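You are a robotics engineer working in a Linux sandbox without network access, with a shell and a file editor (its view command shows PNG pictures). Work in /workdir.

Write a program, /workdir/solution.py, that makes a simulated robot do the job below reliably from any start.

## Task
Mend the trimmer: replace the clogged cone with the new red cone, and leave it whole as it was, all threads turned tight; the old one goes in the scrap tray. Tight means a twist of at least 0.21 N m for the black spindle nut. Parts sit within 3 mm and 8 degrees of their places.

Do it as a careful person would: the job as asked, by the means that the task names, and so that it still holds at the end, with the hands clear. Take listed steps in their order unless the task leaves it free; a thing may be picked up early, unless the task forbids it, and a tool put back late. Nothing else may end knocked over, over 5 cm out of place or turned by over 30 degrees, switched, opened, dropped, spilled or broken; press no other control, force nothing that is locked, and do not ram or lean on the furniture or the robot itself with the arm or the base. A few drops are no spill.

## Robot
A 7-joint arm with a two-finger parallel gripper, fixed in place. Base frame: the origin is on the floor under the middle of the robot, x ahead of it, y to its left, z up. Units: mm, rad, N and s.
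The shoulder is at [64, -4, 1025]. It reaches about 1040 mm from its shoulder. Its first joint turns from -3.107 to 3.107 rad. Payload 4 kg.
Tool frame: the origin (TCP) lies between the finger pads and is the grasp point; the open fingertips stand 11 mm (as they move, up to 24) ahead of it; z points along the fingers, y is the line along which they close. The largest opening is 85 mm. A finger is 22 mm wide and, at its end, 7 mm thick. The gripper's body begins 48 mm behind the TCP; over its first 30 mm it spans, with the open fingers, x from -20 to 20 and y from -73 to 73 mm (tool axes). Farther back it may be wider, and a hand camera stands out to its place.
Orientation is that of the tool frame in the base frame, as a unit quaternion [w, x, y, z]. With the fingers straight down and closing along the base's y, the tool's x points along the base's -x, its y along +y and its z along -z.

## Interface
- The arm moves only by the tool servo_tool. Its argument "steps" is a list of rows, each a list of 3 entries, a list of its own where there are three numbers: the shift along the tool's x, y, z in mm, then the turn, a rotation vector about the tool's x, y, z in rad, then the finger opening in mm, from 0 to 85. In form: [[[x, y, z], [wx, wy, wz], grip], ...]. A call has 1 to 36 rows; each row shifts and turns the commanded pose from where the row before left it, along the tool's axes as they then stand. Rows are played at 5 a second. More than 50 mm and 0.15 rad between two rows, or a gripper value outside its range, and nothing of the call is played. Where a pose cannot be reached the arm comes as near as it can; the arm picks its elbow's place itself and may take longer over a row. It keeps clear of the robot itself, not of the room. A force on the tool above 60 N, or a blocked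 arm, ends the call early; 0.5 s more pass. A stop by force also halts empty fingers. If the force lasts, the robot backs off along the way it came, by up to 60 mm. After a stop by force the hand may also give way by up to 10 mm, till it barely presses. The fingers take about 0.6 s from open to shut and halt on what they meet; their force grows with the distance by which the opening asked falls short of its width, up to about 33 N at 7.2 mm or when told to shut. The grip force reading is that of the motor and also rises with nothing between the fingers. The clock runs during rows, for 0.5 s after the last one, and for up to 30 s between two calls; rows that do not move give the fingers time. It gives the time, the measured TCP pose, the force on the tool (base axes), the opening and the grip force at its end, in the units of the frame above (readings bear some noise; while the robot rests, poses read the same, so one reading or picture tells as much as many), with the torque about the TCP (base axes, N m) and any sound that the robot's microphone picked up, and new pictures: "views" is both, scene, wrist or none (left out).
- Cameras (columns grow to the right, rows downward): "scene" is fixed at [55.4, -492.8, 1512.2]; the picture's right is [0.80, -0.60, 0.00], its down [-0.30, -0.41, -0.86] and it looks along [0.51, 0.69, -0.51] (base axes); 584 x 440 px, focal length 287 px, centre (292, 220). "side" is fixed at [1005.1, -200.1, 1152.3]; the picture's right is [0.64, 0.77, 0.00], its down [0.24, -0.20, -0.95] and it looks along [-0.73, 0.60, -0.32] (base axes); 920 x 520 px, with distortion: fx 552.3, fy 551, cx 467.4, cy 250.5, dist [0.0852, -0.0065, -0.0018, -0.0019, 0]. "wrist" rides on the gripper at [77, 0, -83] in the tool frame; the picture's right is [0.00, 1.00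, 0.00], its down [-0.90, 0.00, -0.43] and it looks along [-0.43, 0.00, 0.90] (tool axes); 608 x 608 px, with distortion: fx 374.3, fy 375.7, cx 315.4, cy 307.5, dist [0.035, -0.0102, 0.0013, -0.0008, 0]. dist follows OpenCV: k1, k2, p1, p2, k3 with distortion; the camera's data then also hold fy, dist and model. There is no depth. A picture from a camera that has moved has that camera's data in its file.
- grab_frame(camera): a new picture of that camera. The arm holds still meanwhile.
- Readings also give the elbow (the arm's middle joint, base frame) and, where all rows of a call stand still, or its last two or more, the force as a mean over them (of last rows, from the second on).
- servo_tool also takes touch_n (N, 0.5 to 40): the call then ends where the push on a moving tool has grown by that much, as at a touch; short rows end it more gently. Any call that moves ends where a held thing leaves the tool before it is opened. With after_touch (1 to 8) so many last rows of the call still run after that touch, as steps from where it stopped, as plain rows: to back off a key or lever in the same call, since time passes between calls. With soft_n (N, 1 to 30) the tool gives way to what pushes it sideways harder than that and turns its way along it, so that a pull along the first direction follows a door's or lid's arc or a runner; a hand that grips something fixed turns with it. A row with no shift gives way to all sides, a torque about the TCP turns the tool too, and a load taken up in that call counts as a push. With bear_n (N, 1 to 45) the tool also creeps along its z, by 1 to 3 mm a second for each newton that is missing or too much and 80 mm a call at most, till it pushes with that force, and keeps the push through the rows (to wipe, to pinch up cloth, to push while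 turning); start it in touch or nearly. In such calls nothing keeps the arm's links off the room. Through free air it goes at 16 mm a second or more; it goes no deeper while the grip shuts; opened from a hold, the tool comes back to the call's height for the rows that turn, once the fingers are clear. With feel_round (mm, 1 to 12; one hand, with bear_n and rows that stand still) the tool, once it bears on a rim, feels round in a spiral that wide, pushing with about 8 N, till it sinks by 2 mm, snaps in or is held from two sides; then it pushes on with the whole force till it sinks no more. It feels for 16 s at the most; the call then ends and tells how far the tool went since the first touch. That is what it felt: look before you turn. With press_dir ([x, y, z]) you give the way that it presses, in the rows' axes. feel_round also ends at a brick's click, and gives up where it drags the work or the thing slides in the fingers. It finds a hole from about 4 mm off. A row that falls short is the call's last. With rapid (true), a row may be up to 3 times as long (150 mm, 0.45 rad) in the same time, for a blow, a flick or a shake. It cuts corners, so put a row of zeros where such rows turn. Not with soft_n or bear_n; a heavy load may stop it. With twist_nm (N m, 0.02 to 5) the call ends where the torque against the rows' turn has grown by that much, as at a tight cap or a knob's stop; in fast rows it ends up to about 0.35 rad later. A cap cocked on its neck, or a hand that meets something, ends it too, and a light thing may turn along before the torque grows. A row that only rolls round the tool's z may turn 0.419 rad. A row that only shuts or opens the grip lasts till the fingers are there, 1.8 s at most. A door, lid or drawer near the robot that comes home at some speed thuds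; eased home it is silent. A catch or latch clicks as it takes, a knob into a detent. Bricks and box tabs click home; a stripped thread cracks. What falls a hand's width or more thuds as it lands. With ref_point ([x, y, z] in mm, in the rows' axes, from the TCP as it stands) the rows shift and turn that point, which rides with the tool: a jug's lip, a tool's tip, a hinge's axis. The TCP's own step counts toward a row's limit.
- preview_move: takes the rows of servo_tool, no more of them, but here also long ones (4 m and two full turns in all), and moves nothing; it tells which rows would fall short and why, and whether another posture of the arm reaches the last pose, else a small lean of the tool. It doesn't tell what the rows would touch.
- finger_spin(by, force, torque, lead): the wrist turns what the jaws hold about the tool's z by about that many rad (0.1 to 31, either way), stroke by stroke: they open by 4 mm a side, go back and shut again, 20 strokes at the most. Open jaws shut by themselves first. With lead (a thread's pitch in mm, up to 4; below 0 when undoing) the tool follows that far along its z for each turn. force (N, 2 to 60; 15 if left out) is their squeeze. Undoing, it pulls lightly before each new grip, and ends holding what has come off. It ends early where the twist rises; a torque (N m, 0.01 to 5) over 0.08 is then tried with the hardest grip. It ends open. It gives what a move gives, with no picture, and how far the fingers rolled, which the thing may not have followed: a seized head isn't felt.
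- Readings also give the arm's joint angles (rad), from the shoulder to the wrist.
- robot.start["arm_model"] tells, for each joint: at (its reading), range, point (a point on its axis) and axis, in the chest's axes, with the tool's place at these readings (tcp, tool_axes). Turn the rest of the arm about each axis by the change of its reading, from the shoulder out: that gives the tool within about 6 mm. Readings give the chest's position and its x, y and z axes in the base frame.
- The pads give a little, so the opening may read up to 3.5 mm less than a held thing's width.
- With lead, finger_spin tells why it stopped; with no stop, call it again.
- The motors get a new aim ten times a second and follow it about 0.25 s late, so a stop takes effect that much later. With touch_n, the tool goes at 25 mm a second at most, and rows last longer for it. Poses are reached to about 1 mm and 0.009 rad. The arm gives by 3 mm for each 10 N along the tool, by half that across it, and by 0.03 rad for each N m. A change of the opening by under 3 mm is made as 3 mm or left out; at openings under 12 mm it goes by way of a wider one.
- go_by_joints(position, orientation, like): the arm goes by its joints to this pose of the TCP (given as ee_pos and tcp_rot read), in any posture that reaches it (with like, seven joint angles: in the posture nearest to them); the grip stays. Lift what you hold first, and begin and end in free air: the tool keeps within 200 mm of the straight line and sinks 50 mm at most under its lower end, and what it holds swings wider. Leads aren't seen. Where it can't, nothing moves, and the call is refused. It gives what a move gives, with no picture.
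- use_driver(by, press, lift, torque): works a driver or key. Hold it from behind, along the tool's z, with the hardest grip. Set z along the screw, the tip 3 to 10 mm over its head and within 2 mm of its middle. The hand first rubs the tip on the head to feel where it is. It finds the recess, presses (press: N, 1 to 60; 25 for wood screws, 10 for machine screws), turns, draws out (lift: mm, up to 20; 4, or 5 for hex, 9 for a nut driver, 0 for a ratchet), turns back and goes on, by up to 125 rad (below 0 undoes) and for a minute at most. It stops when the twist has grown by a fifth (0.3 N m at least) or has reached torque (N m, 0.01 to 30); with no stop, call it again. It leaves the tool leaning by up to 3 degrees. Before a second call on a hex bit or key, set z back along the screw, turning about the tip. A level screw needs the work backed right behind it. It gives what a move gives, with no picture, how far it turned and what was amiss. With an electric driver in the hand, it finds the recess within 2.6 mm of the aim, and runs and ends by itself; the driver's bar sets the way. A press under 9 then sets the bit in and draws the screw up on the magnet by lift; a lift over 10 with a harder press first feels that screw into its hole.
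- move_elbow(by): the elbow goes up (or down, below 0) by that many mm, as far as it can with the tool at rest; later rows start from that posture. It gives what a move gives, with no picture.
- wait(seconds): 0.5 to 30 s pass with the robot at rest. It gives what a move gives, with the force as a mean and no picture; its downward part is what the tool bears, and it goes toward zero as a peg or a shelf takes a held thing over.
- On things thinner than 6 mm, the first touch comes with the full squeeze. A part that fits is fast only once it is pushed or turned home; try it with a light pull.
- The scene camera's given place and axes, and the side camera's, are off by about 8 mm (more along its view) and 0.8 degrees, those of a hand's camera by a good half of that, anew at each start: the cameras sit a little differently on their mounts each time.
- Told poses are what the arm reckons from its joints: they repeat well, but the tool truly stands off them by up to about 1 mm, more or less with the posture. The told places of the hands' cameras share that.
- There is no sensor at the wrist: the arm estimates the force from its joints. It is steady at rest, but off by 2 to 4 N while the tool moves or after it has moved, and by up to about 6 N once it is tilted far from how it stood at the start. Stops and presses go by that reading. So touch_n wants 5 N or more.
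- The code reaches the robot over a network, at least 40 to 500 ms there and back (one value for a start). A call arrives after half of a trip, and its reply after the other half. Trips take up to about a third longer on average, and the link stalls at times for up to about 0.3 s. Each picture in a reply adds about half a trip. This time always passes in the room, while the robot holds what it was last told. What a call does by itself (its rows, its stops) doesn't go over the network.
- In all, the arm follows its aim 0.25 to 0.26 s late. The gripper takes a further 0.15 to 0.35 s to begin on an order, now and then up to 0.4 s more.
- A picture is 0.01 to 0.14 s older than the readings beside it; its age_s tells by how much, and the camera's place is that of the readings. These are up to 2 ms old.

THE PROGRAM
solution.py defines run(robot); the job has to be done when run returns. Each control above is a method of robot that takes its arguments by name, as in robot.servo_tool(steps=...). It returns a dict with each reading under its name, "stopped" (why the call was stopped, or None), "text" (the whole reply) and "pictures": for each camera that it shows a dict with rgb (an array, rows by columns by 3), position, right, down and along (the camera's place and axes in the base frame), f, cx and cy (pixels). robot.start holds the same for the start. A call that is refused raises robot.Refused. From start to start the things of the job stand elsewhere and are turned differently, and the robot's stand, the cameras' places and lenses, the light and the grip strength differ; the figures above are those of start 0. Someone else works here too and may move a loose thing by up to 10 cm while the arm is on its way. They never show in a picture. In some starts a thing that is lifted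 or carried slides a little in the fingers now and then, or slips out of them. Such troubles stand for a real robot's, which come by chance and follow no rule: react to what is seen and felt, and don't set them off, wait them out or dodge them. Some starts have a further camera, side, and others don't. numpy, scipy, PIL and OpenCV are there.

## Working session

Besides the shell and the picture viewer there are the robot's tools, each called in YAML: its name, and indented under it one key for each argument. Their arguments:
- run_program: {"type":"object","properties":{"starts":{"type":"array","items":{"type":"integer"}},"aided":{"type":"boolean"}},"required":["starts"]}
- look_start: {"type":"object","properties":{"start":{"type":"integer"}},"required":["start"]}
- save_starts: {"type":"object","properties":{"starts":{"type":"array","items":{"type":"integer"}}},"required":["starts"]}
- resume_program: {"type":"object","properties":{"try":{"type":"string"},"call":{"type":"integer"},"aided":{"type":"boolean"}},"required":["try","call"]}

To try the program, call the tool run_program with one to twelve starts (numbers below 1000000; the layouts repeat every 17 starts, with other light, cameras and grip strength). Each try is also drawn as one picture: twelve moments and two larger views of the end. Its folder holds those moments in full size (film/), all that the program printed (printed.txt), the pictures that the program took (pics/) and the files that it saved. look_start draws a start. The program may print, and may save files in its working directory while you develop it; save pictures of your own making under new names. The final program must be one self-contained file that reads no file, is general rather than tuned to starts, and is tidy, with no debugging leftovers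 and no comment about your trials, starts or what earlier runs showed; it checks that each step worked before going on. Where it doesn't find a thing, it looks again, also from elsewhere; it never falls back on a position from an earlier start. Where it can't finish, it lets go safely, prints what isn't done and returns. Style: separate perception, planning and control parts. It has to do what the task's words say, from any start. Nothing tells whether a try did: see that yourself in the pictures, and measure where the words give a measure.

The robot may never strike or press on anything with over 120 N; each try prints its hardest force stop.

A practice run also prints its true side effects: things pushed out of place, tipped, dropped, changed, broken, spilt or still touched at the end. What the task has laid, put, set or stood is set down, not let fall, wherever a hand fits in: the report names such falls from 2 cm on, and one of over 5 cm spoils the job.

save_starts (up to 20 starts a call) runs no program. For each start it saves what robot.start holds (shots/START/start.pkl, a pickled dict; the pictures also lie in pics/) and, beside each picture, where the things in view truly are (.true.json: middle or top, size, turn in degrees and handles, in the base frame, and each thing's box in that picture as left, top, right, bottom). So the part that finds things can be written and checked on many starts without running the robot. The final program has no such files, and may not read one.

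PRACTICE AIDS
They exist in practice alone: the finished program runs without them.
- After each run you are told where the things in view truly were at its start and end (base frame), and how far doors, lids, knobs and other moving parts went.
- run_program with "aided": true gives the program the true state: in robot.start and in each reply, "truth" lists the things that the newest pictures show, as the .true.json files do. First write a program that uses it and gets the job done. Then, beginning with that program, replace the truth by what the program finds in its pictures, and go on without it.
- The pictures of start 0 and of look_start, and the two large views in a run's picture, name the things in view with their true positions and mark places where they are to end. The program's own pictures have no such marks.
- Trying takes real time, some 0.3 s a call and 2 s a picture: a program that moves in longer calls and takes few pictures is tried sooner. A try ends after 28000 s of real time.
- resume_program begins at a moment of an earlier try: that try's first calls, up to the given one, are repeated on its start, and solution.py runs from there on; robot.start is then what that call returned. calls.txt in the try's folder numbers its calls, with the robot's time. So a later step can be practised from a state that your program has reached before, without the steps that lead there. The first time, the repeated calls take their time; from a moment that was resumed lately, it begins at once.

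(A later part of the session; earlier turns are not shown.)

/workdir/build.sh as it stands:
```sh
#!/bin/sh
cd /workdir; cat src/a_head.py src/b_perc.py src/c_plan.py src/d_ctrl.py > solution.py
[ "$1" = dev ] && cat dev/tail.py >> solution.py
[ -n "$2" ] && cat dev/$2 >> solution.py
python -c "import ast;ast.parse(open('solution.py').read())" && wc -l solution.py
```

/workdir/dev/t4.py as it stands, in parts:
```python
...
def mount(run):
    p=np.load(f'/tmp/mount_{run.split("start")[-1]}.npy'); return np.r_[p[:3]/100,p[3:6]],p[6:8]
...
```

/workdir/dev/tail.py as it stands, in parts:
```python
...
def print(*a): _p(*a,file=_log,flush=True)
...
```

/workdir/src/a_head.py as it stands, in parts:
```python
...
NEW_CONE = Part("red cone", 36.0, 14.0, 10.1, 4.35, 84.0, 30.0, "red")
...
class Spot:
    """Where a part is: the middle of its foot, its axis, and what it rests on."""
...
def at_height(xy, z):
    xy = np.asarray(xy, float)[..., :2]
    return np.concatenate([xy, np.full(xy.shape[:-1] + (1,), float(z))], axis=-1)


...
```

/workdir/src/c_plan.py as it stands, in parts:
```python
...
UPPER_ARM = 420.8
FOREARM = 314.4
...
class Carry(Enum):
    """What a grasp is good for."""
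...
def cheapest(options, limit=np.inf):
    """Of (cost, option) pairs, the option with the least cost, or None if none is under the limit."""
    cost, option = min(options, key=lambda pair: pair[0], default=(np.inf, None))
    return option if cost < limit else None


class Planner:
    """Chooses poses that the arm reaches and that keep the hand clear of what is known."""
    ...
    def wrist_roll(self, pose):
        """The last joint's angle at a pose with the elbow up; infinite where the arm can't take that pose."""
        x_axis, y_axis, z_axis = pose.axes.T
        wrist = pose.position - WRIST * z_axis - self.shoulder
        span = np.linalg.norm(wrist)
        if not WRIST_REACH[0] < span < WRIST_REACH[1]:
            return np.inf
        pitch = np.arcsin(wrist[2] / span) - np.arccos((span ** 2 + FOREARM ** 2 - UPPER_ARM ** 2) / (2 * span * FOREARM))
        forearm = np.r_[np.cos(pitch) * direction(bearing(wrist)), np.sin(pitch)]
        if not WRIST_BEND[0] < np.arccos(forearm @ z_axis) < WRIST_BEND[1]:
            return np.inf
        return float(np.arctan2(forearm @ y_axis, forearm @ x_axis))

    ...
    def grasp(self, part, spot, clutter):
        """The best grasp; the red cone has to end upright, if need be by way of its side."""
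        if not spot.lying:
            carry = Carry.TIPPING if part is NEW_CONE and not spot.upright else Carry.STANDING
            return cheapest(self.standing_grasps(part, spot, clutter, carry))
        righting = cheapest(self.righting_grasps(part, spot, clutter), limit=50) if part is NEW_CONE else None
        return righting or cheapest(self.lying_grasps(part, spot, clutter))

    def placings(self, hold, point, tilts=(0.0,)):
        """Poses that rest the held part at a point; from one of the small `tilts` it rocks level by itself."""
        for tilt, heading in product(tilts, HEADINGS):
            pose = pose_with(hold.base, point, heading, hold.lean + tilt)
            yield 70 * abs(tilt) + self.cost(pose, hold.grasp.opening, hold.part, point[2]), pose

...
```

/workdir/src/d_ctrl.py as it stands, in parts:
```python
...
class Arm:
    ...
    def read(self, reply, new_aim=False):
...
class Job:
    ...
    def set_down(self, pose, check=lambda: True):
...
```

```bash
cd /workdir && cat src/d_ctrl.py
```

```text
# =============================================================================
# Control
# =============================================================================

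ATTEMPTS = 20
TIGHT_TORQUE = 0.35       # N m; well over what the job asks and well under what strips the thread
SLIDE = 22.0              # how far a part may have slid down in the fingers
SEATED = 2.5


class Mishap(Exception):
    """A step went wrong in a way that another attempt can mend."""


class Failure(Exception):
    """The job can't be finished."""


class Arm:
    """The robot's controls in terms of poses. Rows count from the commanded pose, `aim`."""

    def __init__(self, robot):
        self.robot = robot
        self.opening = FULL_OPENING
        self.read(robot.start, new_aim=True)

    def read(self, reply, new_aim=False):
        w, x, y, z = reply["tcp_rot"]
        self.axes = Rotation.from_quat([x, y, z, w]).as_matrix()
        self.position = np.array(reply["ee_pos"], float)
        self.swivel, self.roll = reply["joint angles"][2], reply["joint angles"][6]
        self.width = reply["grip_width"]
        self.squeeze = reply["finger_force"]
        self.stopped = reply.get("stopped")
        if new_aim or self.stopped:
            self.aim, self.aim_axes = self.position, self.axes

    @property
    def pose(self):
        """The commanded pose."""
        x_axis = self.aim_axes[:, 0]
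        return Pose(self.aim, bearing(x_axis), float(np.arcsin(x_axis[2])))

    def move(self, goal, swing=0.0, step=40.0, touch=None):
        """Go straight to a pose, `step` mm a row; true if nothing stopped the move.

        `swing` is how far the arm turns about its base on the way. It decides which
        way round the tool turns, so that the last joint stays within its range.
        """
        start = self.pose
        turn = wrap(goal.heading - start.heading)
        if abs(turn) > 0.05:
            turn = wrap(self.roll + turn - swing) - self.roll + swing
        shift, tip = goal.position - start.position, goal.lean - start.lean
        skew = Rotation.from_matrix(start.axes.T @ self.aim_axes).as_rotvec()
        count = int(max(np.linalg.norm(shift) / step, (np.hypot(turn, tip) + np.linalg.norm(skew)) / 0.14)) + 1
        rows, axes = [], self.aim_axes
        for share in np.arange(1, count + 1) / count:
            following = (Pose(goal.position, start.heading + share * turn, start.lean + share * tip).axes
                         @ Rotation.from_rotvec((1 - share) * skew).as_matrix())
            rows.append([(axes.T @ shift / count).tolist(),
                         Rotation.from_matrix(axes.T @ following).as_rotvec().tolist(), self.opening])
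            axes = following
        options = {"touch_n": touch} if touch else {}
        for first in range(0, count, 36):
            self.read(self.robot.servo_tool(steps=rows[first:first + 36], **options))
            if self.stopped:
                return False
        miss = self.position - goal.position
        if np.linalg.norm(miss) > 3:
            self.aim, self.aim_axes = self.position, self.axes
            return False
        # Leaning on the readings keeps the reckoned aim from drifting.
        drift = Rotation.from_matrix(axes.T @ self.axes).as_rotvec()
        self.aim = goal.position + 0.4 * miss
        self.aim_axes = axes @ Rotation.from_rotvec(0.4 * drift).as_matrix()
        return True

    def take_posture(self, pose, azimuth):
        """Go to a pose with the elbow up, where the arm can."""
        x, y, z, w = Rotation.from_matrix(pose.axes).as_quat().tolist()
        like = [azimuth, 0.5, 0.0, 1.1, 0.0, 1.5, float(wrap(pose.heading - azimuth))]
        with suppress(self.robot.Refused):
            self.read(self.robot.go_by_joints(position=pose.position.tolist(), orientation=[w, x, y, z], like=like),
                      new_aim=True)

    def keep_elbow_up(self):
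        if abs(self.swivel) > 0.3:
            with suppress(self.robot.Refused):
                self.read(self.robot.move_elbow(by=200), new_aim=True)

    def set_opening(self, opening):
        if opening != self.opening:
            self.opening = opening
            self.read(self.robot.servo_tool(steps=[[[0, 0, 0], [0, 0, 0], opening]]))

    def feel_for_hole(self):
        still = [[[0, 0, 0], [0, 0, 0], self.opening]] * 5
        down = (-self.axes.T @ UP).tolist()
        self.read(self.robot.servo_tool(steps=still, bear_n=8, feel_round=4, press_dir=down), new_aim=True)

    def spin(self, turns, **options):
        """Turn the nut between the fingers, following its thread; negative turns undo it."""
        self.read(self.robot.finger_spin(by=2 * np.pi * turns, force=30, lead=float(np.sign(turns)) * THREAD_PITCH,
                                         **options), new_aim=True)
        self.opening = 0.0 if self.squeeze > 10 else float(self.width)

    def grips(self, part):
        return self.squeeze > 10 and 2 * part.top_radius - 4 < self.width < np.hypot(2 * part.foot_radius, part.height)

    def picture(self):
        return self.robot.grab_frame(camera="wrist")["pictures"]["wrist"]


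class Job:
    def __init__(self, robot):
        self.robot = robot
        self.arm = Arm(robot)
        joints = robot.start["arm_model"]["point"]
        shoulder = np.asarray(robot.start["chest position"], float) + [joints[0][0], joints[0][1], joints[1][2]]
        self.site = Site(spindle=None)
        self.planner = Planner(shoulder, self.site)
        self.mount = AS_TOLD
        self.last_seen = {}
        self.spare_place = None
        self.hold = None
        self.tight = False
        self.mishaps = 0

    # ---- Moving and looking --------------------------------------------------

    def look(self):
        return View(self.arm.picture(), self.mount)

    def try_move(self, pose, **options):
        swing = wrap(self.planner.azimuth(pose.position) - self.planner.azimuth(self.arm.aim))
        arrived = self.arm.move(pose, swing, **options)
        if self.hold and not self.arm.grips(self.hold.part):
            raise Mishap(f"the {self.hold.part.name} slipped out of the fingers")
        return arrived

    def move(self, pose, **options):
        if not (self.try_move(pose, **options) or self.try_move(pose, **options)):
            raise Mishap("the hand didn't get where it was going")

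    def go_over(self, pose):
        for waypoint in self.planner.way_to(pose):
            self.move(waypoint)

    def descend(self, pose, height, touch):
        """Go down to `height` over a pose. Where something is in the way, later plans avoid that pose."""
        goal = pose.shifted(height * UP)
        if not self.try_move(goal, touch=touch):
            self.planner.blocked.append(pose)
            raise Mishap("the hand met something on its way down")

    def rise(self):
        pose = self.arm.pose
        if pose.position[2] < self.site.bench_z + TRAVEL_HEIGHT - 3 or abs(pose.lean) > 0.05:
            for waypoint in reversed(self.planner.way_to(pose)):
                self.try_move(waypoint, step=25)
        self.arm.keep_elbow_up()

    def easy_roll(self):
        return float(np.clip(self.arm.roll, -1.6, 1.6))

    def look_at(self, xy):
        self.move(self.planner.lookout(xy, self.easy_roll()))
        return self.look()

    def search(self, near, find):
        """Look over `near`, then elsewhere, till `find(view, place, reach)` gives something."""
        self.arm.set_opening(FULL_OPENING)
        roll = (self.easy_roll(), 1.0, -1.0)[self.mishaps % 3]    # a fresh angle after each mishap
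        for pose, place, reach in self.planner.search_route(near, roll):
            self.move(pose)
            view = self.look()
            found = find(view, place, reach)
            if found is not None:
                return found, view
        return None, None

    def locate(self, part):
        """The part's spot, and a view of it from above."""
        for _ in range(3):
            near = self.last_seen[part]
            spot, view = self.search(near, lambda view, place, reach: find_part(view, part, self.site, place, reach))
            if spot is None:
                raise Failure(f"the {part.name} is nowhere in sight")
            self.planner.spots[part], self.last_seen[part] = spot, spot.middle(part)[:2]
            if apart(self.last_seen[part], near) < 25:
                break
        return spot, view

    def locate_spare(self):
        self.spare_place = self.locate(NEW_CONE)[0].foot[:2]

    def locate_tray(self):
        near = self.site.tray.centre if self.site.tray else self.site.spindle
        self.site.tray, _ = self.search(near, lambda view, place, reach: find_tray(view, self.site))
        if self.site.tray is None:
            raise Failure("the scrap tray is nowhere in sight")

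    # ---- Measuring the site --------------------------------------------------

    def places_to_start(self):
        """Where the first pictures suggest the trimmer or the tray beside it, then the bench at large."""
        views = [View(picture) for picture in self.robot.start["pictures"].values()]
        trays = sorted((item for view in views for item in find_trays(view, self.site.bench_z)),
                       key=lambda item: item[0])
        places = [tray.centre for misfit, tray in trays
                  if misfit < 1.0 and 250 < apart(tray.centre, self.planner.shoulder) < 950]
        return places[:3] + list(self.planner.shoulder[:2] + 450 * direction(np.array([0.0, 0.6, -0.6])))

    def set_out(self):
        """Find the trimmer, and measure it, the hand camera and what lies round about."""
        places = self.places_to_start()
        first = self.planner.lookout(places[0], 0.0, 340.0)
        self.arm.take_posture(first, self.planner.azimuth(first.position))
        for place, roll in product(places, (0.0, 1.6, -1.6)):
            self.move(self.planner.lookout(place, roll, 340.0))
            pictures = [self.arm.picture()]
            found = find_trimmer(pictures[0], self.site.bench_z)
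            if found:
                self.move(self.planner.lookout(found[1], 1.6, 300.0))
                pictures.append(self.arm.picture())
                if self.measure_trimmer(*(find_trimmer(pictures[1], self.site.bench_z) or found), pictures):
                    return
        raise Failure("the trimmer is nowhere in sight")

    def measure_trimmer(self, mount, spindle, overviews):
        site, planner, arm = self.site, self.planner, self.arm
        nut_top = NUT.seat + NUT.height
        inwards = spindle - 70 * direction(planner.azimuth(spindle))
        pictures = []
        for roll in (2.2, 0.75, -0.75, -2.2):
            for xy, height in ((inwards, TRAVEL_HEIGHT + 50), (spindle, TRAVEL_HEIGHT)):
                self.move(planner.lookout(xy, roll, height))
                pictures.append(arm.picture())
        fit = calibrate(pictures, mount, spindle, site.bench_z + nut_top)
        if fit is None:
            return False

        # The shut fingertips feel the height of the nut's top, which pictures alone leave open.
        touching = Pose(at_height(fit[1], site.bench_z + nut_top + FINGERTIP), planner.azimuth(spindle) - np.pi / 2)
        self.move(planner.above(touching))
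        arm.set_opening(0.0)
        self.move(touching.shifted(10 * UP), touch=8)
        site.bench_z += self.lower(touching, step=1.0)
        self.move(arm.pose.shifted(6 * UP))
        arm.set_opening(GRASP_OPENING)
        pictures.append(arm.picture())
        self.rise()
        fit = calibrate(pictures, *fit, site.bench_z + nut_top)
        if fit is None:
            return False
        self.mount, site.spindle = fit

        views = [View(picture, self.mount) for picture in overviews + pictures[:-1]]
        site.heading = body_heading(views, site)
        site.tray = next(filter(None, (find_tray(view, site) for view in views)), None)
        for part in (NUT, FLANGE, OLD_CONE):
            planner.spots[part] = Spot(at_height(site.spindle, site.level("spindle", part)), UP, "spindle")
            self.last_seen[part] = site.spindle
        spares = (find_standing(view, NEW_CONE, site, site.spindle, 380.0) for view in views[::2])
        spare = next(filter(None, spares), None)
        self.last_seen[NEW_CONE] = spare.foot[:2] if spare else site.spindle
        return True

    # ---- Picking -------------------------------------------------------------

    def confirm(self, part, spot):
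        spot = find_in_place(self.look(), part, self.site, spot)
        if spot is None:
            raise Mishap(f"the {part.name} isn't where it was")
        return spot

    def pick(self, part, spot, view):
        if part is NUT and spot.support == "spindle":
            return self.unscrew(spot)
        loose = spot.support != "spindle"
        clutter = None
        if spot.support in ("bench", "tray"):
            clutter = Clutter(view, spot.foot, self.site.bench_z, ignored=silhouette(view, part, spot))
        grasp = self.planner.grasp(part, spot, clutter)
        if grasp is None:
            raise Failure(f"the hand can't get at the {part.name}")
        pose = grasp.pose
        self.go_over(pose)
        self.arm.set_opening(grasp.opening)
        if loose:
            self.descend(pose, part.height + 8, touch=8)
            before, spot = spot, self.confirm(part, spot)
            pose = pose.shifted(spot.middle(part) - before.middle(part))
        self.descend(pose, 0.0, touch=6)
        if loose and not spot.lying:
            spot = self.confirm(part, spot)
        base = at_height(spot.middle(part), self.site.level(spot.support, part))
        if grasp.carry is Carry.RIGHTING:
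            base = spot.foot
        base = self.arm.axes.T @ (base - self.arm.position) * [1, 0, 1]    # closing centres it between the fingers
        self.arm.set_opening(0.0)
        if not self.arm.grips(part):
            raise Mishap(f"the fingers missed the {part.name}")
        self.take(Hold(part, grasp, base, pose.axes.T @ spot.axis))

    def unscrew(self, spot):
        grasp = Grasp(Pose(spot.foot + NUT.grip * UP, self.planner.azimuth(spot.foot) - np.pi / 2))
        self.go_over(grasp.pose)
        self.arm.set_opening(grasp.opening)
        self.descend(grasp.pose, 0.0, touch=8)
        self.tight = False
        for _ in range(6):
            self.arm.spin(-2, **({"torque": 1.0} if self.arm.stopped else {}))
            if self.arm.stopped and self.arm.grips(NUT):
                return self.take(Hold(NUT, grasp, NUT.grip * UP, -UP))
        raise Mishap("the nut didn't come off its thread")

    def take(self, hold):
        self.hold = hold
        del self.planner.spots[hold.part]
        self.rise()

    # ---- Placing -------------------------------------------------------------

    def lower(self, pose, step=2.0):
        """Go down till something bears the hand; gives the height over `pose` at which it did."""
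        before = np.inf
        for _ in range(4):
            if self.try_move(self.arm.pose.at_z(pose.position[2] - 10), step=step, touch=6):
                raise Mishap("the hand met nothing where it should have")
            gap = self.arm.position[2] - pose.position[2]
            if gap < SEATED or abs(gap - before) < 1.5:
                break
            before = gap    # a touch this high counts only if it comes again
            self.try_move(self.arm.pose.shifted(3 * UP))
        return gap

    def release(self):
        hold, self.hold = self.hold, None
        self.last_seen[hold.part] = self.arm.position[:2]
        self.arm.set_opening(hold.grasp.opening)
        self.rise()

    def set_down(self, pose, check=lambda: True):
        name = self.hold.part.name
        if pose is None:
            raise Failure(f"the hand finds no room to set the {name} down")
        self.go_over(pose)
        self.descend(pose, SLIDE + 6, touch=8)
        if not check():
            raise Mishap(f"the place for the {name} isn't as it was")
        if self.lower(pose) > SLIDE:
            self.planner.blocked.append(pose)
            raise Mishap(f"the {name} came down on something")
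        self.release()

    def park(self):
        self.set_down(self.planner.onto_plate(self.hold))

    def scrap(self):
        self.site.tray = find_tray(self.look_at(self.site.tray.centre), self.site) or self.site.tray
        self.set_down(self.planner.into_tray(self.hold),
                      check=lambda: over_tray_floor(self.look(), self.site, self.site.tray.centre))

    def lay_aside(self):
        clutter = Clutter(self.look_at(self.spare_place), self.spare_place, self.site.bench_z)
        self.set_down(self.planner.onto_bench(self.hold, clutter))

    def fit(self):
        """Thread the held part onto the spindle, down to where it rests."""
        part, site = self.hold.part, self.site
        rest = at_height(site.spindle, site.bench_z + (THREAD_START if part is NUT else part.seat))
        pose = self.planner.onto_spindle(self.hold, rest)
        if pose is None:
            raise Mishap(f"the hand can't bring the {part.name} over the spindle")
        self.go_over(pose)
        self.move(pose.shifted((site.bench_z + SPINDLE_HEIGHT + SLIDE - rest[2]) * UP))
        gap = self.lower(pose)
        for _ in range(4):
            if gap < SEATED:
                break
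            self.arm.feel_for_hole()
            before, gap = gap, self.arm.position[2] - pose.position[2]
            if before - gap < 1 and gap < SLIDE:
                break
        if gap > SLIDE:
            raise Mishap(f"the {part.name} didn't go onto the spindle")
        if part is NUT:
            self.tighten()
        else:
            self.release()

    def tighten(self):
        self.hold, self.last_seen[NUT] = None, self.site.spindle
        lowest = self.site.level("spindle", NUT) + NUT.grip - 2
        while self.arm.position[2] > lowest:
            self.arm.spin(2, torque=TIGHT_TORQUE)
            if self.arm.stopped:
                break
        self.tight = "torque" in (self.arm.stopped or "")
        self.arm.set_opening(GRASP_OPENING)
        self.rise()

    # ---- The job -------------------------------------------------------------

    def recover(self):
        """After a mishap: up into free air, with the part if it is still held."""
        if self.hold and not self.arm.grips(self.hold.part):
            self.last_seen[self.hold.part] = self.arm.position[:2]
            self.hold = None
        if not self.hold and 16 < self.arm.width < GRASP_OPENING - 3:
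            self.arm.set_opening(GRASP_OPENING)
        self.rise()

    def bring(self, part, arrived, place):
        """Look, pick and place till the part is seen at a spot that `arrived` accepts."""
        for _ in range(ATTEMPTS):
            try:
                if self.hold is None:
                    spot, view = self.locate(part)
                    if arrived(spot):
                        return
                    self.pick(part, spot, view)
                place()
            except Mishap as mishap:
                print(f"Trying again: {mishap}.")
                self.mishaps += 1
                with suppress(Mishap):
                    self.recover()
        raise Failure(f"the {part.name} couldn't be brought to its place")

    def take_off(self, part):
        self.bring(part, lambda spot: spot.support != "spindle", self.park)

    def throw_out(self, part):
        self.locate_tray()
        self.bring(part, lambda spot: spot.support == "tray", self.scrap)

    def put_on(self, part):
        def arrived(spot):
            seated = spot.support == "spindle" and spot.foot[2] < self.site.level("spindle", part) + SEATED
            return seated and (self.tight or part is not NUT)

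        def place():
            {Carry.STANDING: self.fit, Carry.RIGHTING: self.park}.get(self.hold.grasp.carry, self.lay_aside)()

        self.bring(part, arrived, place)

    def stand_clear(self):
        """Set down what is still held, and leave the open hand in free air."""
        with suppress(Mishap, Failure):
            self.recover()
            if self.hold:
                self.park()
        if self.hold is None:
            self.arm.set_opening(FULL_OPENING)
            self.try_move(self.planner.lookout(self.arm.position, self.arm.roll, TRAVEL_HEIGHT + 60))


def run(robot):
    job = Job(robot)
    steps = [("find the trimmer", job.set_out),
             ("find the red cone", job.locate_spare),
             ("take off the nut", partial(job.take_off, NUT)),
             ("take off the flange", partial(job.take_off, FLANGE)),
             ("put the clogged cone in the scrap tray", partial(job.throw_out, OLD_CONE)),
             ("put on the red cone", partial(job.put_on, NEW_CONE)),
             ("put on the flange", partial(job.put_on, FLANGE)),
             ("screw the nut on tight", partial(job.put_on, NUT))]
    for index, (_, step) in enumerate(steps):
        try:
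            step()
        except (Mishap, Failure, robot.Refused) as trouble:
            print(f"Stopped: {trouble}. Not done: {'; '.join(name for name, _ in steps[index:])}.")
            break
    else:
        print("Done: the red cone is fitted, the nut is tight and the clogged cone is in the tray.")
    job.stand_clear()
```

```bash
cd /workdir && cat dev/tail.py dev/drop.py dev/sum.sh dev/brief.sh
```

```text
# ---- dev logging ----
import pickle, traceback, time as _time
_log=open('log.txt','w'); _p=print
def print(*a): _p(*a,file=_log,flush=True)
class _Proxy:
    def __init__(s,r): s.r=r; s.start=r.start; s.Refused=r.Refused; s.n=0; s.job=None
    def __getattr__(s,name):
        f=getattr(s.r,name)
        def call(**k):
            try: r=f(**k)
            except s.r.Refused as e: print('REFUSED',name,e); raise
            s.n+=1
            if name=='grab_frame':
                T={}
                for t in r.get('truth',[]):
                    if 'centre' in t or t['name'] not in T: T[t['name']]=t
                s.T=T
                print(f'{s.n:3d} LOOK',*[f"{n.split()[-2]} {T[n]['centre']} t{T[n]['tilt']};" for n in ('black spindle nut','steel flange','clogged cone','red cone') if n in T])
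            else:
                x=[l for l in r['text'].split('\n') if l.split(':')[0] not in ('time','ee_pos','tcp_rot','contact_force','torque','grip_width','finger_force','joint angles','elbow','chest position','chest axes','mean force',"joints allow a turn about the tool's z of") and not l.startswith('truth')]
                o={a:b for a,b in k.items() if a in('touch_n','bear_n','by')}
                print(f"{s.n:3d} {name[:5]} {len(k.get('steps',[]))}{o or ''} t{r['time']} {r['ee_pos']} F{r['contact_force']} w{r['grip_width']}/{r['finger_force']} q{np.round(r['joint angles'][2:],1).tolist()} e{r['elbow'][2]:.0f}",' | '.join(e[:100] for e in x))
            return r
        return call
def _wrap(name,show):
    f=globals()[name]
    def g(*a,**k):
        r=f(*a,**k); print('    ',name,show(a,r)); return r
    globals()[name]=g
_sp=lambda r: None if r is None else (r.support,r.foot.round(1).tolist(),r.axis.round(2).tolist() if not r.upright else '')
_wrap('find_part',lambda a,r:(a[1].name,_sp(r)))
_wrap('find_in_place',lambda a,r:(a[1].name,_sp(r),[round(m[0],2) for m in match_rings(a[0],a[3].foot,a[3].foot[2]+a[1].height,(a[1].top_radius,a[1].bore_radius),4.)]))
_wrap('find_trimmer',lambda a,r:r and (r[0][5],r[1].round(1)))
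_wrap('calibrate',lambda a,r:r and (r[0].round(4).tolist(),r[1].round(2).tolist(),round(float(a[3]),2)))
_wrap('over_tray_floor',lambda a,r:r)
_take=Job.take
def _t(s,h): print('     HOLD',h.part.name,h.grasp.carry.name,np.round(h.base,1),round(h.grasp.pose.lean,2),round(h.lean,2),s.arm.width); return _take(s,h)
Job.take=_t
_run=run
def run(robot):
    try: _run(_Proxy(robot))
    except Exception: print(traceback.format_exc()); raise

# ---- dev: forced drops of the red cone ----
ATTEMPTS=25
_fit=Job.fit; _drops=[0]; NDROPS=3
def _f(s):
    if s.hold.part is not NEW_CONE or _drops[0]>=NDROPS: return _fit(s)
    _drops[0]+=1
    rng=np.random.default_rng(int(abs(s.mount[3])*1e4)+_drops[0])
    f=rng.uniform(-0.3,0.85); home=s.spare_place; d=s.site.spindle-home; u=d/np.linalg.norm(d)
    p=s.planner.lookout(home+max(f,0)*d-30*u*(f>0),0.0); p=replace(p,lean=s.hold.lean)
    s.move(p)
    if f<0: s.move(p.shifted(f*300*UP))
    step=s.arm.aim_axes.T@(np.r_[25*u,0] if f>0 else 15*UP)
    s.arm.opening=46.0
    s.arm.read(s.robot.servo_tool(steps=[[step.tolist(),[0,0,0],46.0]]*3),new_aim=True)
    print('     FORCED DROP',round(f,2))
    raise Mishap('forced drop')
Job.fit=_f
#!/bin/sh
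# one line a start: mishaps, feels, end
for d in runs/$1_start*; do
 printf "%s feel=%s holds=%s " "${d#runs/}" "$(grep -c bear_n $d/log.txt)" "$(grep -c HOLD $d/log.txt)"
 grep -E 'Trying|Stopped|Done|Error|REFUSED' $d/log.txt | sed -E 's/Trying again: //; s/Done:.*/DONE/; s/Not done.*//; s/ out of the fingers//' | uniq -c | sed -E 's/^ +1 //; s/^ +//' | tr '\n' ' '; echo
done
#!/bin/sh
# brief log from the first red cone hold on
sed -n '/HOLD red/,$p' runs/$1/log.txt | grep -E 'Trying|Stopped|Done|HOLD|FORCED|find_part|LOOK|Error|REFUSED' | sed -E 's/LOOK.*(red \[[^;]*;).*/LOOK \1/' | awk '/LOOK/{l=$0;next} /find_part/{print l, $0;next} {print}' | sed -E "s/ +/ /g; s/find_part //" | cut -c1-170
```

```bash
cd /workdir && ls runs | tr '\n' ' '; echo; ls runs/015_start70; cat runs/015_start70/printed.txt; for n in 012 013 014 015; do dev/sum.sh $n 2>/dev/null | cut -c1-200; done; python -m pyflakes --version; python -m pycodestyle --version; awk 'length>120{print FILENAME": "FNR": "length}' src/*.py
```

```text
002_start3 003_start3 004_start3 005_start3 006_start3 007_start3 008_start3 009_start0 009_start10 009_start11 009_start2 009_start6 009_start7 010_start18 010_start20 010_start21 010_start22 010_start25 010_start26 010_start29 010_start30 010_start31 010_start32 010_start33 011_start34 011_start44 011_start50 012_start51 012_start52 012_start53 012_start54 012_start55 012_start56 012_start57 012_start58 012_start59 012_start60 012_start61 012_start62 013_start51 013_start55 014_start62 014_start65 014_start67 014_start69 014_start74 014_start75 015_start63 015_start64 015_start66 015_start67 015_start68 015_start70 015_start71 015_start72 015_start73 015_start76 015_start77 015_start78 
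calls.txt
film
film.png
log.txt
pics
printed.txt
solution.py
012_start51 feel=0 holds=4 the red cone slipped. Stopped: the hand can't get at the red cone.  
012_start52 feel=0 holds=4 the clogged cone slipped. 6 the hand can't set the clogged cone down there. Stopped: the clogged cone couldn't be brought to its place.  
012_start53 feel=3 holds=6 DONE 
012_start54 feel=4 holds=6 DONE 
012_start55 feel=0 holds=4 the red cone slipped. Stopped: the hand can't get at the red cone.  
012_start56 feel=1 holds=6 DONE 
012_start57 feel=2 holds=6 DONE 
012_start58 feel=0 holds=3 7 the place for the clogged cone isn't as it was. Stopped: the clogged cone couldn't be brought to its place.  
012_start59 feel=4 holds=6 DONE 
012_start60 feel=1 holds=6 DONE 
012_start61 feel=3 holds=6 DONE 
012_start62 feel=0 holds=3 7 the hand can't set the clogged cone down there. Stopped: the clogged cone couldn't be brought to its place.  
013_start51 feel=0 holds=11 the red cone isn't where it was. 2 forced drop. the red cone slipped. the hand met something on its way down. 3 the hand didn't get where it was going. the red cone slipped
013_start55 feel=0 holds=11 3 forced drop. 2 the hand didn't get where it was going. forced drop. Stopped: the hand can't get at the red cone.  
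014_start62 feel=4 holds=16 the red cone isn't where it was. 2 the red cone slipped. 3 forced drop. DONE 
014_start65 feel=4 holds=15 the red cone slipped. 3 forced drop. DONE 
014_start67 feel=0 holds=0 Stopped: the trimmer is nowhere in sight.  
014_start69 feel=2 holds=14 the red cone isn't where it was. 3 forced drop. the red cone slipped. DONE 
014_start74 feel=2 holds=15 2 forced drop. the red cone slipped. forced drop. DONE 
014_start75 feel=0 holds=8 3 forced drop. Stopped: the red cone is nowhere in sight.  
015_start63 feel=3 holds=6 DONE 
015_start64 feel=5 holds=9 the red cone slipped. DONE 
015_start66 feel=4 holds=6 DONE 
015_start67 feel=2 holds=6 DONE 
015_start68 feel=3 holds=6 DONE 
015_start70 feel=1 holds=7 the clogged cone slipped. DONE 
015_start71 feel=3 holds=6 DONE 
015_start72 feel=3 holds=6 DONE 
015_start73 feel=2 holds=6 DONE 
015_start76 feel=3 holds=6 DONE 
015_start77 feel=2 holds=6 DONE 
015_start78 feel=4 holds=6 DONE 
src/c_plan.py: 142: 122
python3.13: No module named pyflakes
python3.13: No module named pycodestyle
```

```bash
cd /workdir && python - <<'E'
import sys; sys.path.insert(0,'dev')
p='src/c_plan.py'; s=open(p).read()
a="""        pitch = np.arcsin(wrist[2] / span) - np.arccos((span ** 2 + FOREARM ** 2 - UPPER_ARM ** 2) / (2 * span * FOREARM))
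"""
b="""        kink = np.arccos((span ** 2 + FOREARM ** 2 - UPPER_ARM ** 2) / (2 * span * FOREARM))
        pitch = np.arcsin(wrist[2] / span) - kink
"""
assert a in s; open(p,'w').write(s.replace(a,b))
E
cat > dev/flip.py <<'E'

# ---- dev: stand the red cone on its head first ----
ATTEMPTS=25
_inv=[True]
_sg=Planner.standing_grasps; _rg=Planner.righting_grasps; _tk=Job.take; _pk=Job.park
Planner.standing_grasps=lambda s,part,spot,c,carry:_sg(s,part,spot,c,Carry.TIPPING if part is NEW_CONE and _inv[0] else carry)
Planner.righting_grasps=lambda s,cone,spot,c:_rg(s,cone,Spot(spot.foot+36*spot.axis,-spot.axis,spot.support) if _inv[0] else spot,c)
def _t2(s,h):
    if _inv[0] and h.grasp.carry is Carry.RIGHTING: h=replace(h,base=h.base+36*h.axis,axis=-h.axis)
    return _tk(s,h)
Job.take=_t2
def _p2(s):
    if _inv[0] and s.hold.part is NEW_CONE:
        pose=cheapest(s.planner.placings(s.hold,at_height(s.spare_place,s.site.bench_z),(0.0,-0.15,-0.3)))
        if pose is not None and int(abs(s.mount[3])*1e4)%2: s.set_down(pose)
        else: _pk(s)
        _inv[0]=False; print('     FORCED HEADSTAND'); return
    _pk(s)
Job.park=_p2
E
./build.sh dev flip.py
```

```text
1349 solution.py
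```

run_program:
  starts: [79,80,81,82,83,84]
  aided: true

```text
start 79: the program ran to its end; ended at 879 s after 265 calls; force stops 0; side effects: none; picture: runs/016_start79/film.png
truly, at the start (base frame, mm): red cone middle [483.0, 516.0, 758.0], turned 61.0 degrees; steel flange middle [612.0, 329.0, 864.0], turned -45.0 degrees; black spindle nut middle [612.0, 329.0, 877.0], turned -45.0 degrees; clogged cone middle [612.0, 329.0, 842.0], turned -45.0 degrees; scrap tray top [735.0, 184.0, 744.0], turned -45.0 degrees; arch trimmer middle [612.0, 329.0, 811.0], turned -45.0 degrees
truly, at the end (base frame, mm): red cone middle [612.0, 329.0, 842.0], turned 35.0 degrees; steel flange middle [612.0, 329.0, 864.0], turned 133.0 degrees; black spindle nut middle [611.0, 329.0, 877.0], turned -53.0 degrees; clogged cone middle [736.0, 182.0, 762.0], turned -111.0 degrees; scrap tray top [735.0, 184.0, 744.0], turned -45.0 degrees; arch trimmer middle [611.0, 329.0, 811.0], turned -45.0 degrees; cast brush middle [735.0, 410.0, 748.0], turned -37.0 degrees; dial middle [615.0, 559.0, 788.0], turned to 0.0 degrees (shut 0.0, open 355.0); scrap tray middle [735.0, 184.0, 752.0], turned -45.0 degrees; kitchen timer middle [615.0, 559.0, 757.0], turned -45.0 degrees; bath time dial middle [854.0, 579.0, 775.0], turned to 0.0 degrees (shut 0.0, open 270.0); bath go key middle [889.0, 553.0, 775.0], slid to -0.0 (shut 0.0, open 2.0); curing time dial middle [645.0, 716.0, 825.0], turned to 0.0 degrees (shut 0.0, open 270.0); kitchen scale middle [962.0, 297.0, 749.0], turned -45.0 degrees; bath lid middle [891.0, 637.0, 880.0], turned -45.0 degrees
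truly, parts that move: kitchen scale tare button slides from 0 (shut) to 2 (open) mm: -0 at the start, -0 to -0 on the way, -0 at the end; dial turns from 0 (shut) to 355 (open) degrees: 0 at the start, 0 to 0 on the way, 0 at the end; bath time dial turns from 0 (shut) to 270 (open) degrees: 0 at the start, 0 to 0 on the way, 0 at the end; curing time dial turns from 0 (shut) to 270 (open) degrees: 0 at the start, 0 to 0 on the way, 0 at the end; bath go key slides from 0 (shut) to 2 (open) mm: -0 at the start, -0 to -0 on the way, -0 at the end; top blue cabinet drawer slides from 0 (shut) to 315 (open) mm: 0 at the start, 0 to 0 on the way, 0 at the end; start key slides from 0 (shut) to 2 (open) mm: -0 at the start, -0 to -0 on the way, -0 at the end; curing box door turns from 0 (shut) to 115 (open) degrees: 0 at the start, 0 to 0 on the way, 0 at the end

start 80: the program ran to its end; ended at 905 s after 247 calls; force stops 0; side effects: none; picture: runs/016_start80/film.png
truly, at the start (base frame, mm): red cone middle [401.0, 500.0, 758.0], turned -113.0 degrees; steel flange middle [541.0, 400.0, 864.0], turned -45.0 degrees; black spindle nut middle [541.0, 400.0, 877.0], turned -45.0 degrees; clogged cone middle [541.0, 400.0, 842.0], turned -45.0 degrees; scrap tray top [665.0, 255.0, 744.0], turned -45.0 degrees
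truly, at the end (base frame, mm): red cone middle [541.0, 400.0, 842.0], turned -149.0 degrees; steel flange middle [541.0, 400.0, 864.0], turned -43.0 degrees; black spindle nut middle [541.0, 400.0, 877.0], turned -46.0 degrees; clogged cone middle [664.0, 253.0, 762.0], turned -118.0 degrees; scrap tray top [665.0, 255.0, 744.0], turned -45.0 degrees; arch trimmer middle [541.0, 400.0, 811.0], turned -45.0 degrees; cast brush middle [664.0, 481.0, 748.0], turned -37.0 degrees; dial middle [544.0, 630.0, 788.0], turned to 0.0 degrees (shut 0.0, open 355.0); scrap tray middle [665.0, 255.0, 752.0], turned -45.0 degrees; kitchen timer middle [544.0, 630.0, 757.0], turned -45.0 degrees; bath time dial middle [783.0, 650.0, 775.0], turned to 0.0 degrees (shut 0.0, open 270.0); bath go key middle [818.0, 624.0, 775.0], slid to -0.0 (shut 0.0, open 2.0); curing time dial middle [574.0, 787.0, 825.0], turned to 0.0 degrees (shut 0.0, open 270.0); kitchen scale tare button middle [869.0, 268.0, 759.0], slid to -0.0 (shut 0.0, open 2.0); kitchen scale middle [891.0, 368.0, 749.0], turned -45.0 degrees; bath lid middle [820.0, 707.0, 880.0], turned -45.0 degrees
truly, parts that move: kitchen scale tare button slides from 0 (shut) to 2 (open) mm: -0 at the start, -0 to -0 on the way, -0 at the end; dial turns from 0 (shut) to 355 (open) degrees: 0 at the start, 0 to 0 on the way, 0 at the end; bath time dial turns from 0 (shut) to 270 (open) degrees: 0 at the start, 0 to 0 on the way, 0 at the end; curing time dial turns from 0 (shut) to 270 (open) degrees: 0 at the start, 0 to 0 on the way, 0 at the end; bath go key slides from 0 (shut) to 2 (open) mm: -0 at the start, -0 to -0 on the way, -0 at the end; top blue cabinet drawer slides from 0 (shut) to 315 (open) mm: 0 at the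 start, 0 to 0 on the way, 0 at the end; start key slides from 0 (shut) to 2 (open) mm: -0 at the start, -0 to -0 on the way, -0 at the end; curing box door turns from 0 (shut) to 115 (open) degrees: 0 at the start, 0 to 0 on the way, 0 at the end

start 81: the program ran to its end; ended at 871 s after 256 calls; force stops 0; side effects: none; picture: runs/016_start81/film.png
truly, at the start (base frame, mm): red cone middle [416.0, 487.0, 758.0], turned 163.0 degrees; steel flange middle [541.0, 400.0, 864.0], turned -45.0 degrees; black spindle nut middle [541.0, 400.0, 877.0], turned -45.0 degrees; clogged cone middle [541.0, 400.0, 842.0], turned -45.0 degrees; scrap tray top [665.0, 255.0, 744.0], turned -45.0 degrees
truly, at the end (base frame, mm): red cone middle [541.0, 400.0, 842.0], turned 112.0 degrees; steel flange middle [540.0, 399.0, 864.0], turned 144.0 degrees; black spindle nut middle [541.0, 400.0, 877.0], turned -46.0 degrees; clogged cone middle [665.0, 256.0, 762.0], turned 33.0 degrees; scrap tray top [665.0, 255.0, 744.0], turned -45.0 degrees; arch trimmer middle [541.0, 400.0, 811.0], turned -45.0 degrees; cast brush middle [664.0, 481.0, 748.0], turned -37.0 degrees; dial middle [544.0, 630.0, 788.0], turned to 0.0 degrees (shut 0.0, open 355.0); scrap tray middle [665.0, 255.0, 752.0], turned -45.0 degrees; kitchen timer middle [544.0, 630.0, 757.0], turned -45.0 degrees; bath time dial middle [783.0, 650.0, 775.0], turned to 0.0 degrees (shut 0.0, open 270.0); bath go key middle [818.0, 624.0, 775.0], slid to -0.0 (shut 0.0, open 2.0); curing time dial middle [574.0, 787.0, 825.0], turned to 0.0 degrees (shut 0.0, open 270.0); kitchen scale tare button middle [869.0, 268.0, 759.0], slid to -0.0 (shut 0.0, open 2.0); kitchen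 scale middle [891.0, 368.0, 749.0], turned -45.0 degrees; bath lid middle [820.0, 707.0, 880.0], turned -45.0 degrees
truly, parts that move: kitchen scale tare button slides from 0 (shut) to 2 (open) mm: -0 at the start, -0 to -0 on the way, -0 at the end; dial turns from 0 (shut) to 355 (open) degrees: 0 at the start, 0 to 0 on the way, 0 at the end; bath time dial turns from 0 (shut) to 270 (open) degrees: 0 at the start, 0 to 0 on the way, 0 at the end; bath go key slides from 0 (shut) to 2 (open) mm: -0 at the start, -0 to -0 on the way, -0 at the end; curing time dial turns from 0 (shut) to 270 (open) degrees: 0 at the start, 0 to 0 on the way, 0 at the end; top blue cabinet drawer slides from 0 (shut) to 315 (open) mm: 0 at the start, 0 to 0 on the way, 0 at the end; start key slides from 0 (shut) to 2 (open) mm: -0 at the start, -0 to -0 on the way, -0 at the end; curing box door turns from 0 (shut) to 115 (open) degrees: 0 at the start, 0 to 0 on the way, 0 at the end

start 82: the program ran to its end; ended at 859 s after 250 calls; force stops 0; side effects: none; picture: runs/016_start82/film.png
truly, at the start (base frame, mm): red cone middle [454.0, 541.0, 758.0], turned 122.0 degrees; black spindle nut middle [541.0, 470.0, 877.0], turned -45.0 degrees; clogged cone middle [541.0, 470.0, 842.0], turned -45.0 degrees; scrap tray top [665.0, 325.0, 744.0], turned -45.0 degrees
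truly, at the end (base frame, mm): red cone middle [541.0, 470.0, 842.0], turned -169.0 degrees; black spindle nut middle [541.0, 470.0, 877.0], turned -41.0 degrees; clogged cone middle [663.0, 323.0, 762.0], turned -123.0 degrees; scrap tray top [665.0, 325.0, 744.0], turned -45.0 degrees; arch trimmer middle [541.0, 470.0, 811.0], turned -45.0 degrees; cast brush middle [665.0, 552.0, 748.0], turned -37.0 degrees; dial middle [544.0, 700.0, 788.0], turned to 0.0 degrees (shut 0.0, open 355.0); scrap tray middle [665.0, 325.0, 752.0], turned -45.0 degrees; kitchen timer middle [544.0, 700.0, 757.0], turned -45.0 degrees; bath time dial middle [784.0, 720.0, 775.0], turned to 0.0 degrees (shut 0.0, open 270.0); bath go key middle [819.0, 694.0, 775.0], slid to -0.0 (shut 0.0, open 2.0); curing time dial middle [574.0, 857.0, 825.0], turned to 0.0 degrees (shut 0.0, open 270.0); kitchen scale tare button middle [869.0, 339.0, 759.0], slid to -0.0 (shut 0.0, open 2.0); kitchen scale middle [891.0, 438.0, 749.0], turned -45.0 degrees; bath lid middle [820.0, 778.0, 880.0], turned -45.0 degrees
truly, parts that move: kitchen scale tare button slides from 0 (shut) to 2 (open) mm: -0 at the start, -0 to -0 on the way, -0 at the end; dial turns from 0 (shut) to 355 (open) degrees: 0 at the start, 0 to 0 on the way, 0 at the end; bath time dial turns from 0 (shut) to 270 (open) degrees: 0 at the start, 0 to 0 on the way, 0 at the end; bath go key slides from 0 (shut) to 2 (open) mm: -0 at the start, -0 to -0 on the way, -0 at the end; curing time dial turns from 0 (shut) to 270 (open) degrees: 0 at the start, 0 to 0 on the way, 0 at the end; top blue cabinet drawer slides from 0 (shut) to 315 (open) mm: 0 at the start, 0 to 0 on the way, 0 at the end; start key slides from 0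 (shut) to 2 (open) mm: -0 at the start, -0 to -0 on the way, -0 at the end; curing box door turns from 0 (shut) to 115 (open) degrees: 0 at the start, 0 to 0 on the way, 0 at the end

start 83: the program ran to its end; ended at 1381 s after 306 calls; force stops 0; side effects: none; picture: runs/016_start83/film.png
truly, at the start (base frame, mm): red cone middle [319.0, 480.0, 758.0], turned -175.0 degrees; steel flange middle [470.0, 400.0, 864.0], turned -45.0 degrees; black spindle nut middle [470.0, 400.0, 877.0], turned -45.0 degrees; clogged cone middle [470.0, 400.0, 842.0], turned -45.0 degrees; scrap tray top [594.0, 255.0, 744.0], turned -45.0 degrees; arch trimmer middle [470.0, 400.0, 811.0], turned -45.0 degrees
truly, at the end (base frame, mm): red cone middle [470.0, 400.0, 842.0], turned 114.0 degrees; steel flange middle [470.0, 399.0, 864.0], turned -45.0 degrees; black spindle nut middle [470.0, 400.0, 877.0], turned -51.0 degrees; clogged cone middle [596.0, 253.0, 762.0], turned -120.0 degrees; scrap tray top [594.0, 255.0, 744.0], turned -45.0 degrees; arch trimmer middle [470.0, 400.0, 811.0], turned -45.0 degrees; cast brush middle [594.0, 481.0, 748.0], turned -37.0 degrees; dial middle [475.0, 630.0, 788.0], turned to 0.0 degrees (shut 0.0, open 355.0); scrap tray middle [594.0, 255.0, 752.0], turned -45.0 degrees; kitchen timer middle [475.0, 630.0, 757.0], turned -45.0 degrees; bath time dial middle [713.0, 649.0, 775.0], turned to 0.0 degrees (shut 0.0, open 270.0); bath go key middle [748.0, 624.0, 775.0], slid to -0.0 (shut 0.0, open 2.0); kitchen scale tare button middle [798.0, 268.0, 759.0], slid to -0.0 (shut 0.0, open 2.0); curing time dial middle [503.0, 787.0, 825.0], turned to 0.0 degrees (shut 0.0, open 270.0); kitchen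 scale middle [820.0, 368.0, 749.0], turned -45.0 degrees; bath lid middle [749.0, 707.0, 880.0], turned -45.0 degrees
truly, parts that move: kitchen scale tare button slides from 0 (shut) to 2 (open) mm: -0 at the start, -0 to -0 on the way, -0 at the end; dial turns from 0 (shut) to 355 (open) degrees: 0 at the start, 0 to 0 on the way, 0 at the end; bath time dial turns from 0 (shut) to 270 (open) degrees: 0 at the start, 0 to 0 on the way, 0 at the end; curing time dial turns from 0 (shut) to 270 (open) degrees: 0 at the start, 0 to 0 on the way, 0 at the end; bath go key slides from 0 (shut) to 2 (open) mm: -0 at the start, -0 to -0 on the way, -0 at the end; top blue cabinet drawer slides from 0 (shut) to 315 (open) mm: 0 at the start, 0 to 0 on the way, 0 at the end; start key slides from 0 (shut) to 2 (open) mm: -0 at the start, -0 to -0 on the way, -0 at the end; curing box door turns from 0 (shut) to 115 (open) degrees: 0 at the start, 0 to 0 on the way, 0 at the end

start 84: the program ran to its end; ended at 428 s after 115 calls; force stops 0; side effects: none; picture: runs/016_start84/film.png
truly, at the start (base frame, mm): red cone middle [374.0, 685.0, 758.0], turned -152.0 degrees; steel flange middle [541.0, 470.0, 864.0], turned -45.0 degrees; black spindle nut middle [541.0, 470.0, 877.0], turned -45.0 degrees; clogged cone middle [541.0, 470.0, 842.0], turned -45.0 degrees; scrap tray top [665.0, 326.0, 744.0], turned -45.0 degrees; arch trimmer middle [541.0, 470.0, 811.0], turned -45.0 degrees
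truly, at the end (base frame, mm): red cone middle [355.0, 696.0, 752.0], turned -78.0 degrees; steel flange middle [513.0, 500.0, 824.0], turned -135.0 degrees; black spindle nut middle [572.0, 439.0, 828.0], turned 137.0 degrees; clogged cone middle [667.0, 325.0, 762.0], turned -120.0 degrees; scrap tray top [665.0, 326.0, 744.0], turned -45.0 degrees; dial middle [544.0, 700.0, 788.0], turned to 0.0 degrees (shut 0.0, open 355.0); kitchen timer middle [544.0, 700.0, 757.0], turned -45.0 degrees; arch trimmer middle [541.0, 470.0, 811.0], turned -45.0 degrees; curing time dial middle [574.0, 857.0, 825.0], turned to 0.0 degrees (shut 0.0, open 270.0); curing box door middle [496.0, 936.0, 815.0], turned to 0.0 degrees (shut 0.0, open 115.0); start key middle [571.0, 870.0, 784.0], slid to -0.0 (shut 0.0, open 2.0); cast brush middle [664.0, 552.0, 748.0], turned -37.0 degrees
truly, parts that move: kitchen scale tare button slides from 0 (shut) to 2 (open) mm: -0 at the start, -0 to -0 on the way, -0 at the end; dial turns from 0 (shut) to 355 (open) degrees: 0 at the start, 0 to 0 on the way, 0 at the end; bath time dial turns from 0 (shut) to 270 (open) degrees: 0 at the start, 0 to 0 on the way, 0 at the end; bath go key slides from 0 (shut) to 2 (open) mm: -0 at the start, -0 to -0 on the way, -0 at the end; curing time dial turns from 0 (shut) to 270 (open) degrees: 0 at the start, 0 to 0 on the way, 0 at the end; top blue cabinet drawer slides from 0 (shut) to 315 (open) mm: 0 at the start, 0 to 0 on the way, 0 at the end; start key slides from 0 (shut) to 2 (open) mm: -0 at the start, -0 to -0 on the way, -0 at the end; curing box door turns from 0 (shut) to 115 (open) degrees: 0 at the start, 0 to 0 on the way, 0 at the end
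```

```bash
cd /workdir && dev/sum.sh 016; dev/brief.sh 016_start84; echo; dev/brief.sh 016_start79; echo;  dev/brief.sh 016_start83
```

```text
016_start79 feel=2 holds=10 the hand didn't get where it was going. 2 the hand met something on its way down. the hand didn't get where it was going. DONE 
016_start80 feel=2 holds=10 the hand met something on its way down. DONE 
016_start81 feel=4 holds=11 2 the red cone slipped. DONE 
016_start82 feel=4 holds=10 the spindle nut isn't where it was. DONE 
016_start83 feel=5 holds=13 2 the red cone slipped. DONE 
016_start84 feel=0 holds=4 Stopped: the hand finds no room to set the red cone down.  
 HOLD red cone TIPPING [-5.9 0. 31.7] 0.3 1.3 25.3
Stopped: the hand finds no room to set the red cone down. Not done: put on the red cone; put on the flange; screw the nut on tight.
 FORCED HEADSTAND

 HOLD red cone TIPPING [-0.3 0. 29.5] 0.0 1.0 25.7
Trying again: the hand didn't get where it was going.
121 LOOK red [464.0, 502.0, 752.0] t96; ('red cone', ('bench', [480.3, 494.6, 753.9], [-0.95, 0.3, -0.11]))
 HOLD red cone RIGHTING [-13.7 -0.2 26.1] -0.4 1.06 25.4
Trying again: the hand met something on its way down.
Trying again: the hand met something on its way down.
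 FORCED HEADSTAND
152 LOOK red [482.0, 517.0, 758.0] t180; ('red cone', ('bench', [481.7, 516.2, 775.9], [-0.0, -0.0, -1.0]))
 HOLD red cone TIPPING [-0.5 -0. 30.1] 0.0 1.0 26.5
Trying again: the hand didn't get where it was going.
181 LOOK red [431.0, 480.0, 752.0] t96; ('red cone', ('bench', [411.1, 482.5, 753.9], [0.98, -0.19, -0.11]))
 HOLD red cone RIGHTING [-14.7 -0. 22.9] -0.4 1.28 26.5
200 LOOK red [574.0, 308.0, 838.0] t0; ('red cone', ('plate', [572.8, 306.1, 819.9], ''))
 HOLD red cone STANDING [ 0.5 -0. 30.2] 0.0 0.0 25.4
220 LOOK red [611.0, 330.0, 842.0] t0; ('red cone', ('spindle', [610.4, 327.7, 823.9], ''))
222 LOOK red [611.0, 330.0, 842.0] t0; ('flange', ('plate', [586.8, 364.0, 819.9], ''))
 HOLD flange STANDING [ 0.3 0. 24.4] 0.0 0.0 24.6
242 LOOK red [612.0, 329.0, 842.0] t0; ('flange', ('spindle', [610.4, 327.7, 859.9], ''))
244 LOOK red [612.0, 329.0, 842.0] t0; ('spindle nut', ('plate', [630.4, 289.8, 819.9], ''))
 HOLD spindle nut STANDING [-0.5 -0. 25.9] 0.0 0.0 28.9
264 LOOK red [612.0, 329.0, 842.0] t0; ('spindle nut', ('spindle', [610.4, 327.7, 869.2], ''))
Done: the red cone is fitted, the nut is tight and the clogged cone is in the tray.

 HOLD red cone TIPPING [-0.3 -0. 30.3] 0.0 1.0 25.2
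112 LOOK red [221.0, 558.0, 752.0] t96; ('red cone', ('bench', [239.5, 557.1, 754.9], [-0.99, -0.02, -0.11]))
 HOLD red cone RIGHTING [-15.9 0.2 21.8] -0.2 1.26 25.7
 FORCED HEADSTAND
131 LOOK red [442.0, 368.0, 838.0] t180; ('red cone', ('plate', [442.4, 367.4, 856.9], [-0.0, -0.0, -1.0]))
 HOLD red cone TIPPING [ 0.5 -0. 30.2] 0.0 1.0 27.2
Trying again: the red cone slipped out of the fingers.
146 LOOK red [354.0, 515.0, 752.0] t96; ('red cone', ('bench', [360.4, 496.7, 754.9], [-0.44, 0.89, -0.11]))
148 LOOK red [335.0, 713.0, 752.0] t96; ('red cone', None)
150 LOOK red [321.0, 716.0, 752.0] t96; ('red cone', None)
152 LOOK red [321.0, 716.0, 752.0] t96; ('red cone', None)
154 LOOK red [321.0, 716.0, 752.0] t96; ('red cone', ('bench', [326.8, 732.1, 754.9], [-0.16, -0.98, -0.11]))
156 LOOK red [321.0, 716.0, 752.0] t96; ('red cone', ('bench', [325.7, 732.9, 754.9], [-0.18, -0.98, -0.11]))
 HOLD red cone LYING [ 1.4 -0. 28.9] 0.2 0.2 24.5
178 LOOK red [219.0, 578.0, 752.0] t96; ('red cone', ('bench', [202.3, 582.5, 754.9], [0.97, -0.23, -0.11]))
 HOLD red cone RIGHTING [-15. -0. 22.6] -0.4 1.28 26.4
Trying again: the red cone slipped out of the fingers.
192 LOOK red [204.0, 591.0, 752.0] t96; ('red cone', ('bench', [188.3, 597.3, 754.9], [0.91, -0.41, -0.11]))
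 HOLD red cone RIGHTING [-15.4 0. 23. ] -0.4 1.28 26.0
213 LOOK red [442.0, 368.0, 838.0] t0; ('red cone', ('plate', [442.2, 366.9, 820.9], ''))
 HOLD red cone STANDING [ 0.2 -0. 29.8] 0.0 0.0 26.0
233 LOOK red [470.0, 400.0, 842.0] t0; ('red cone', ('spindle', [471.0, 398.4, 824.9], ''))
235 LOOK red [470.0, 400.0, 842.0] t0; ('flange', ('plate', [441.7, 426.9, 820.9], ''))
 HOLD flange STANDING [-0.6 -0. 25. ] 0.0 0.0 24.8
255 LOOK red [470.0, 400.0, 842.0] t0; ('flange', ('spindle', [471.0, 398.4, 860.9], ''))
257 LOOK red [470.0, 400.0, 842.0] t0; ('spindle nut', ('plate', [500.4, 366.1, 820.9], ''))
 HOLD spindle nut STANDING [-0. -0. 26.] 0.0 0.0 29.6
280 LOOK red [470.0, 400.0, 842.0] t0; ('spindle nut', ('spindle', [471.0, 398.4, 869.5], ''))
 HOLD spindle nut STANDING [ 0. 0. 26.5] 0.0 0.0 28.7
305 LOOK red [470.0, 400.0, 842.0] t0; ('spindle nut', ('spindle', [471.0, 398.4, 869.1], ''))
Done: the red cone is fitted, the nut is tight and the clogged cone is in the tray.
```

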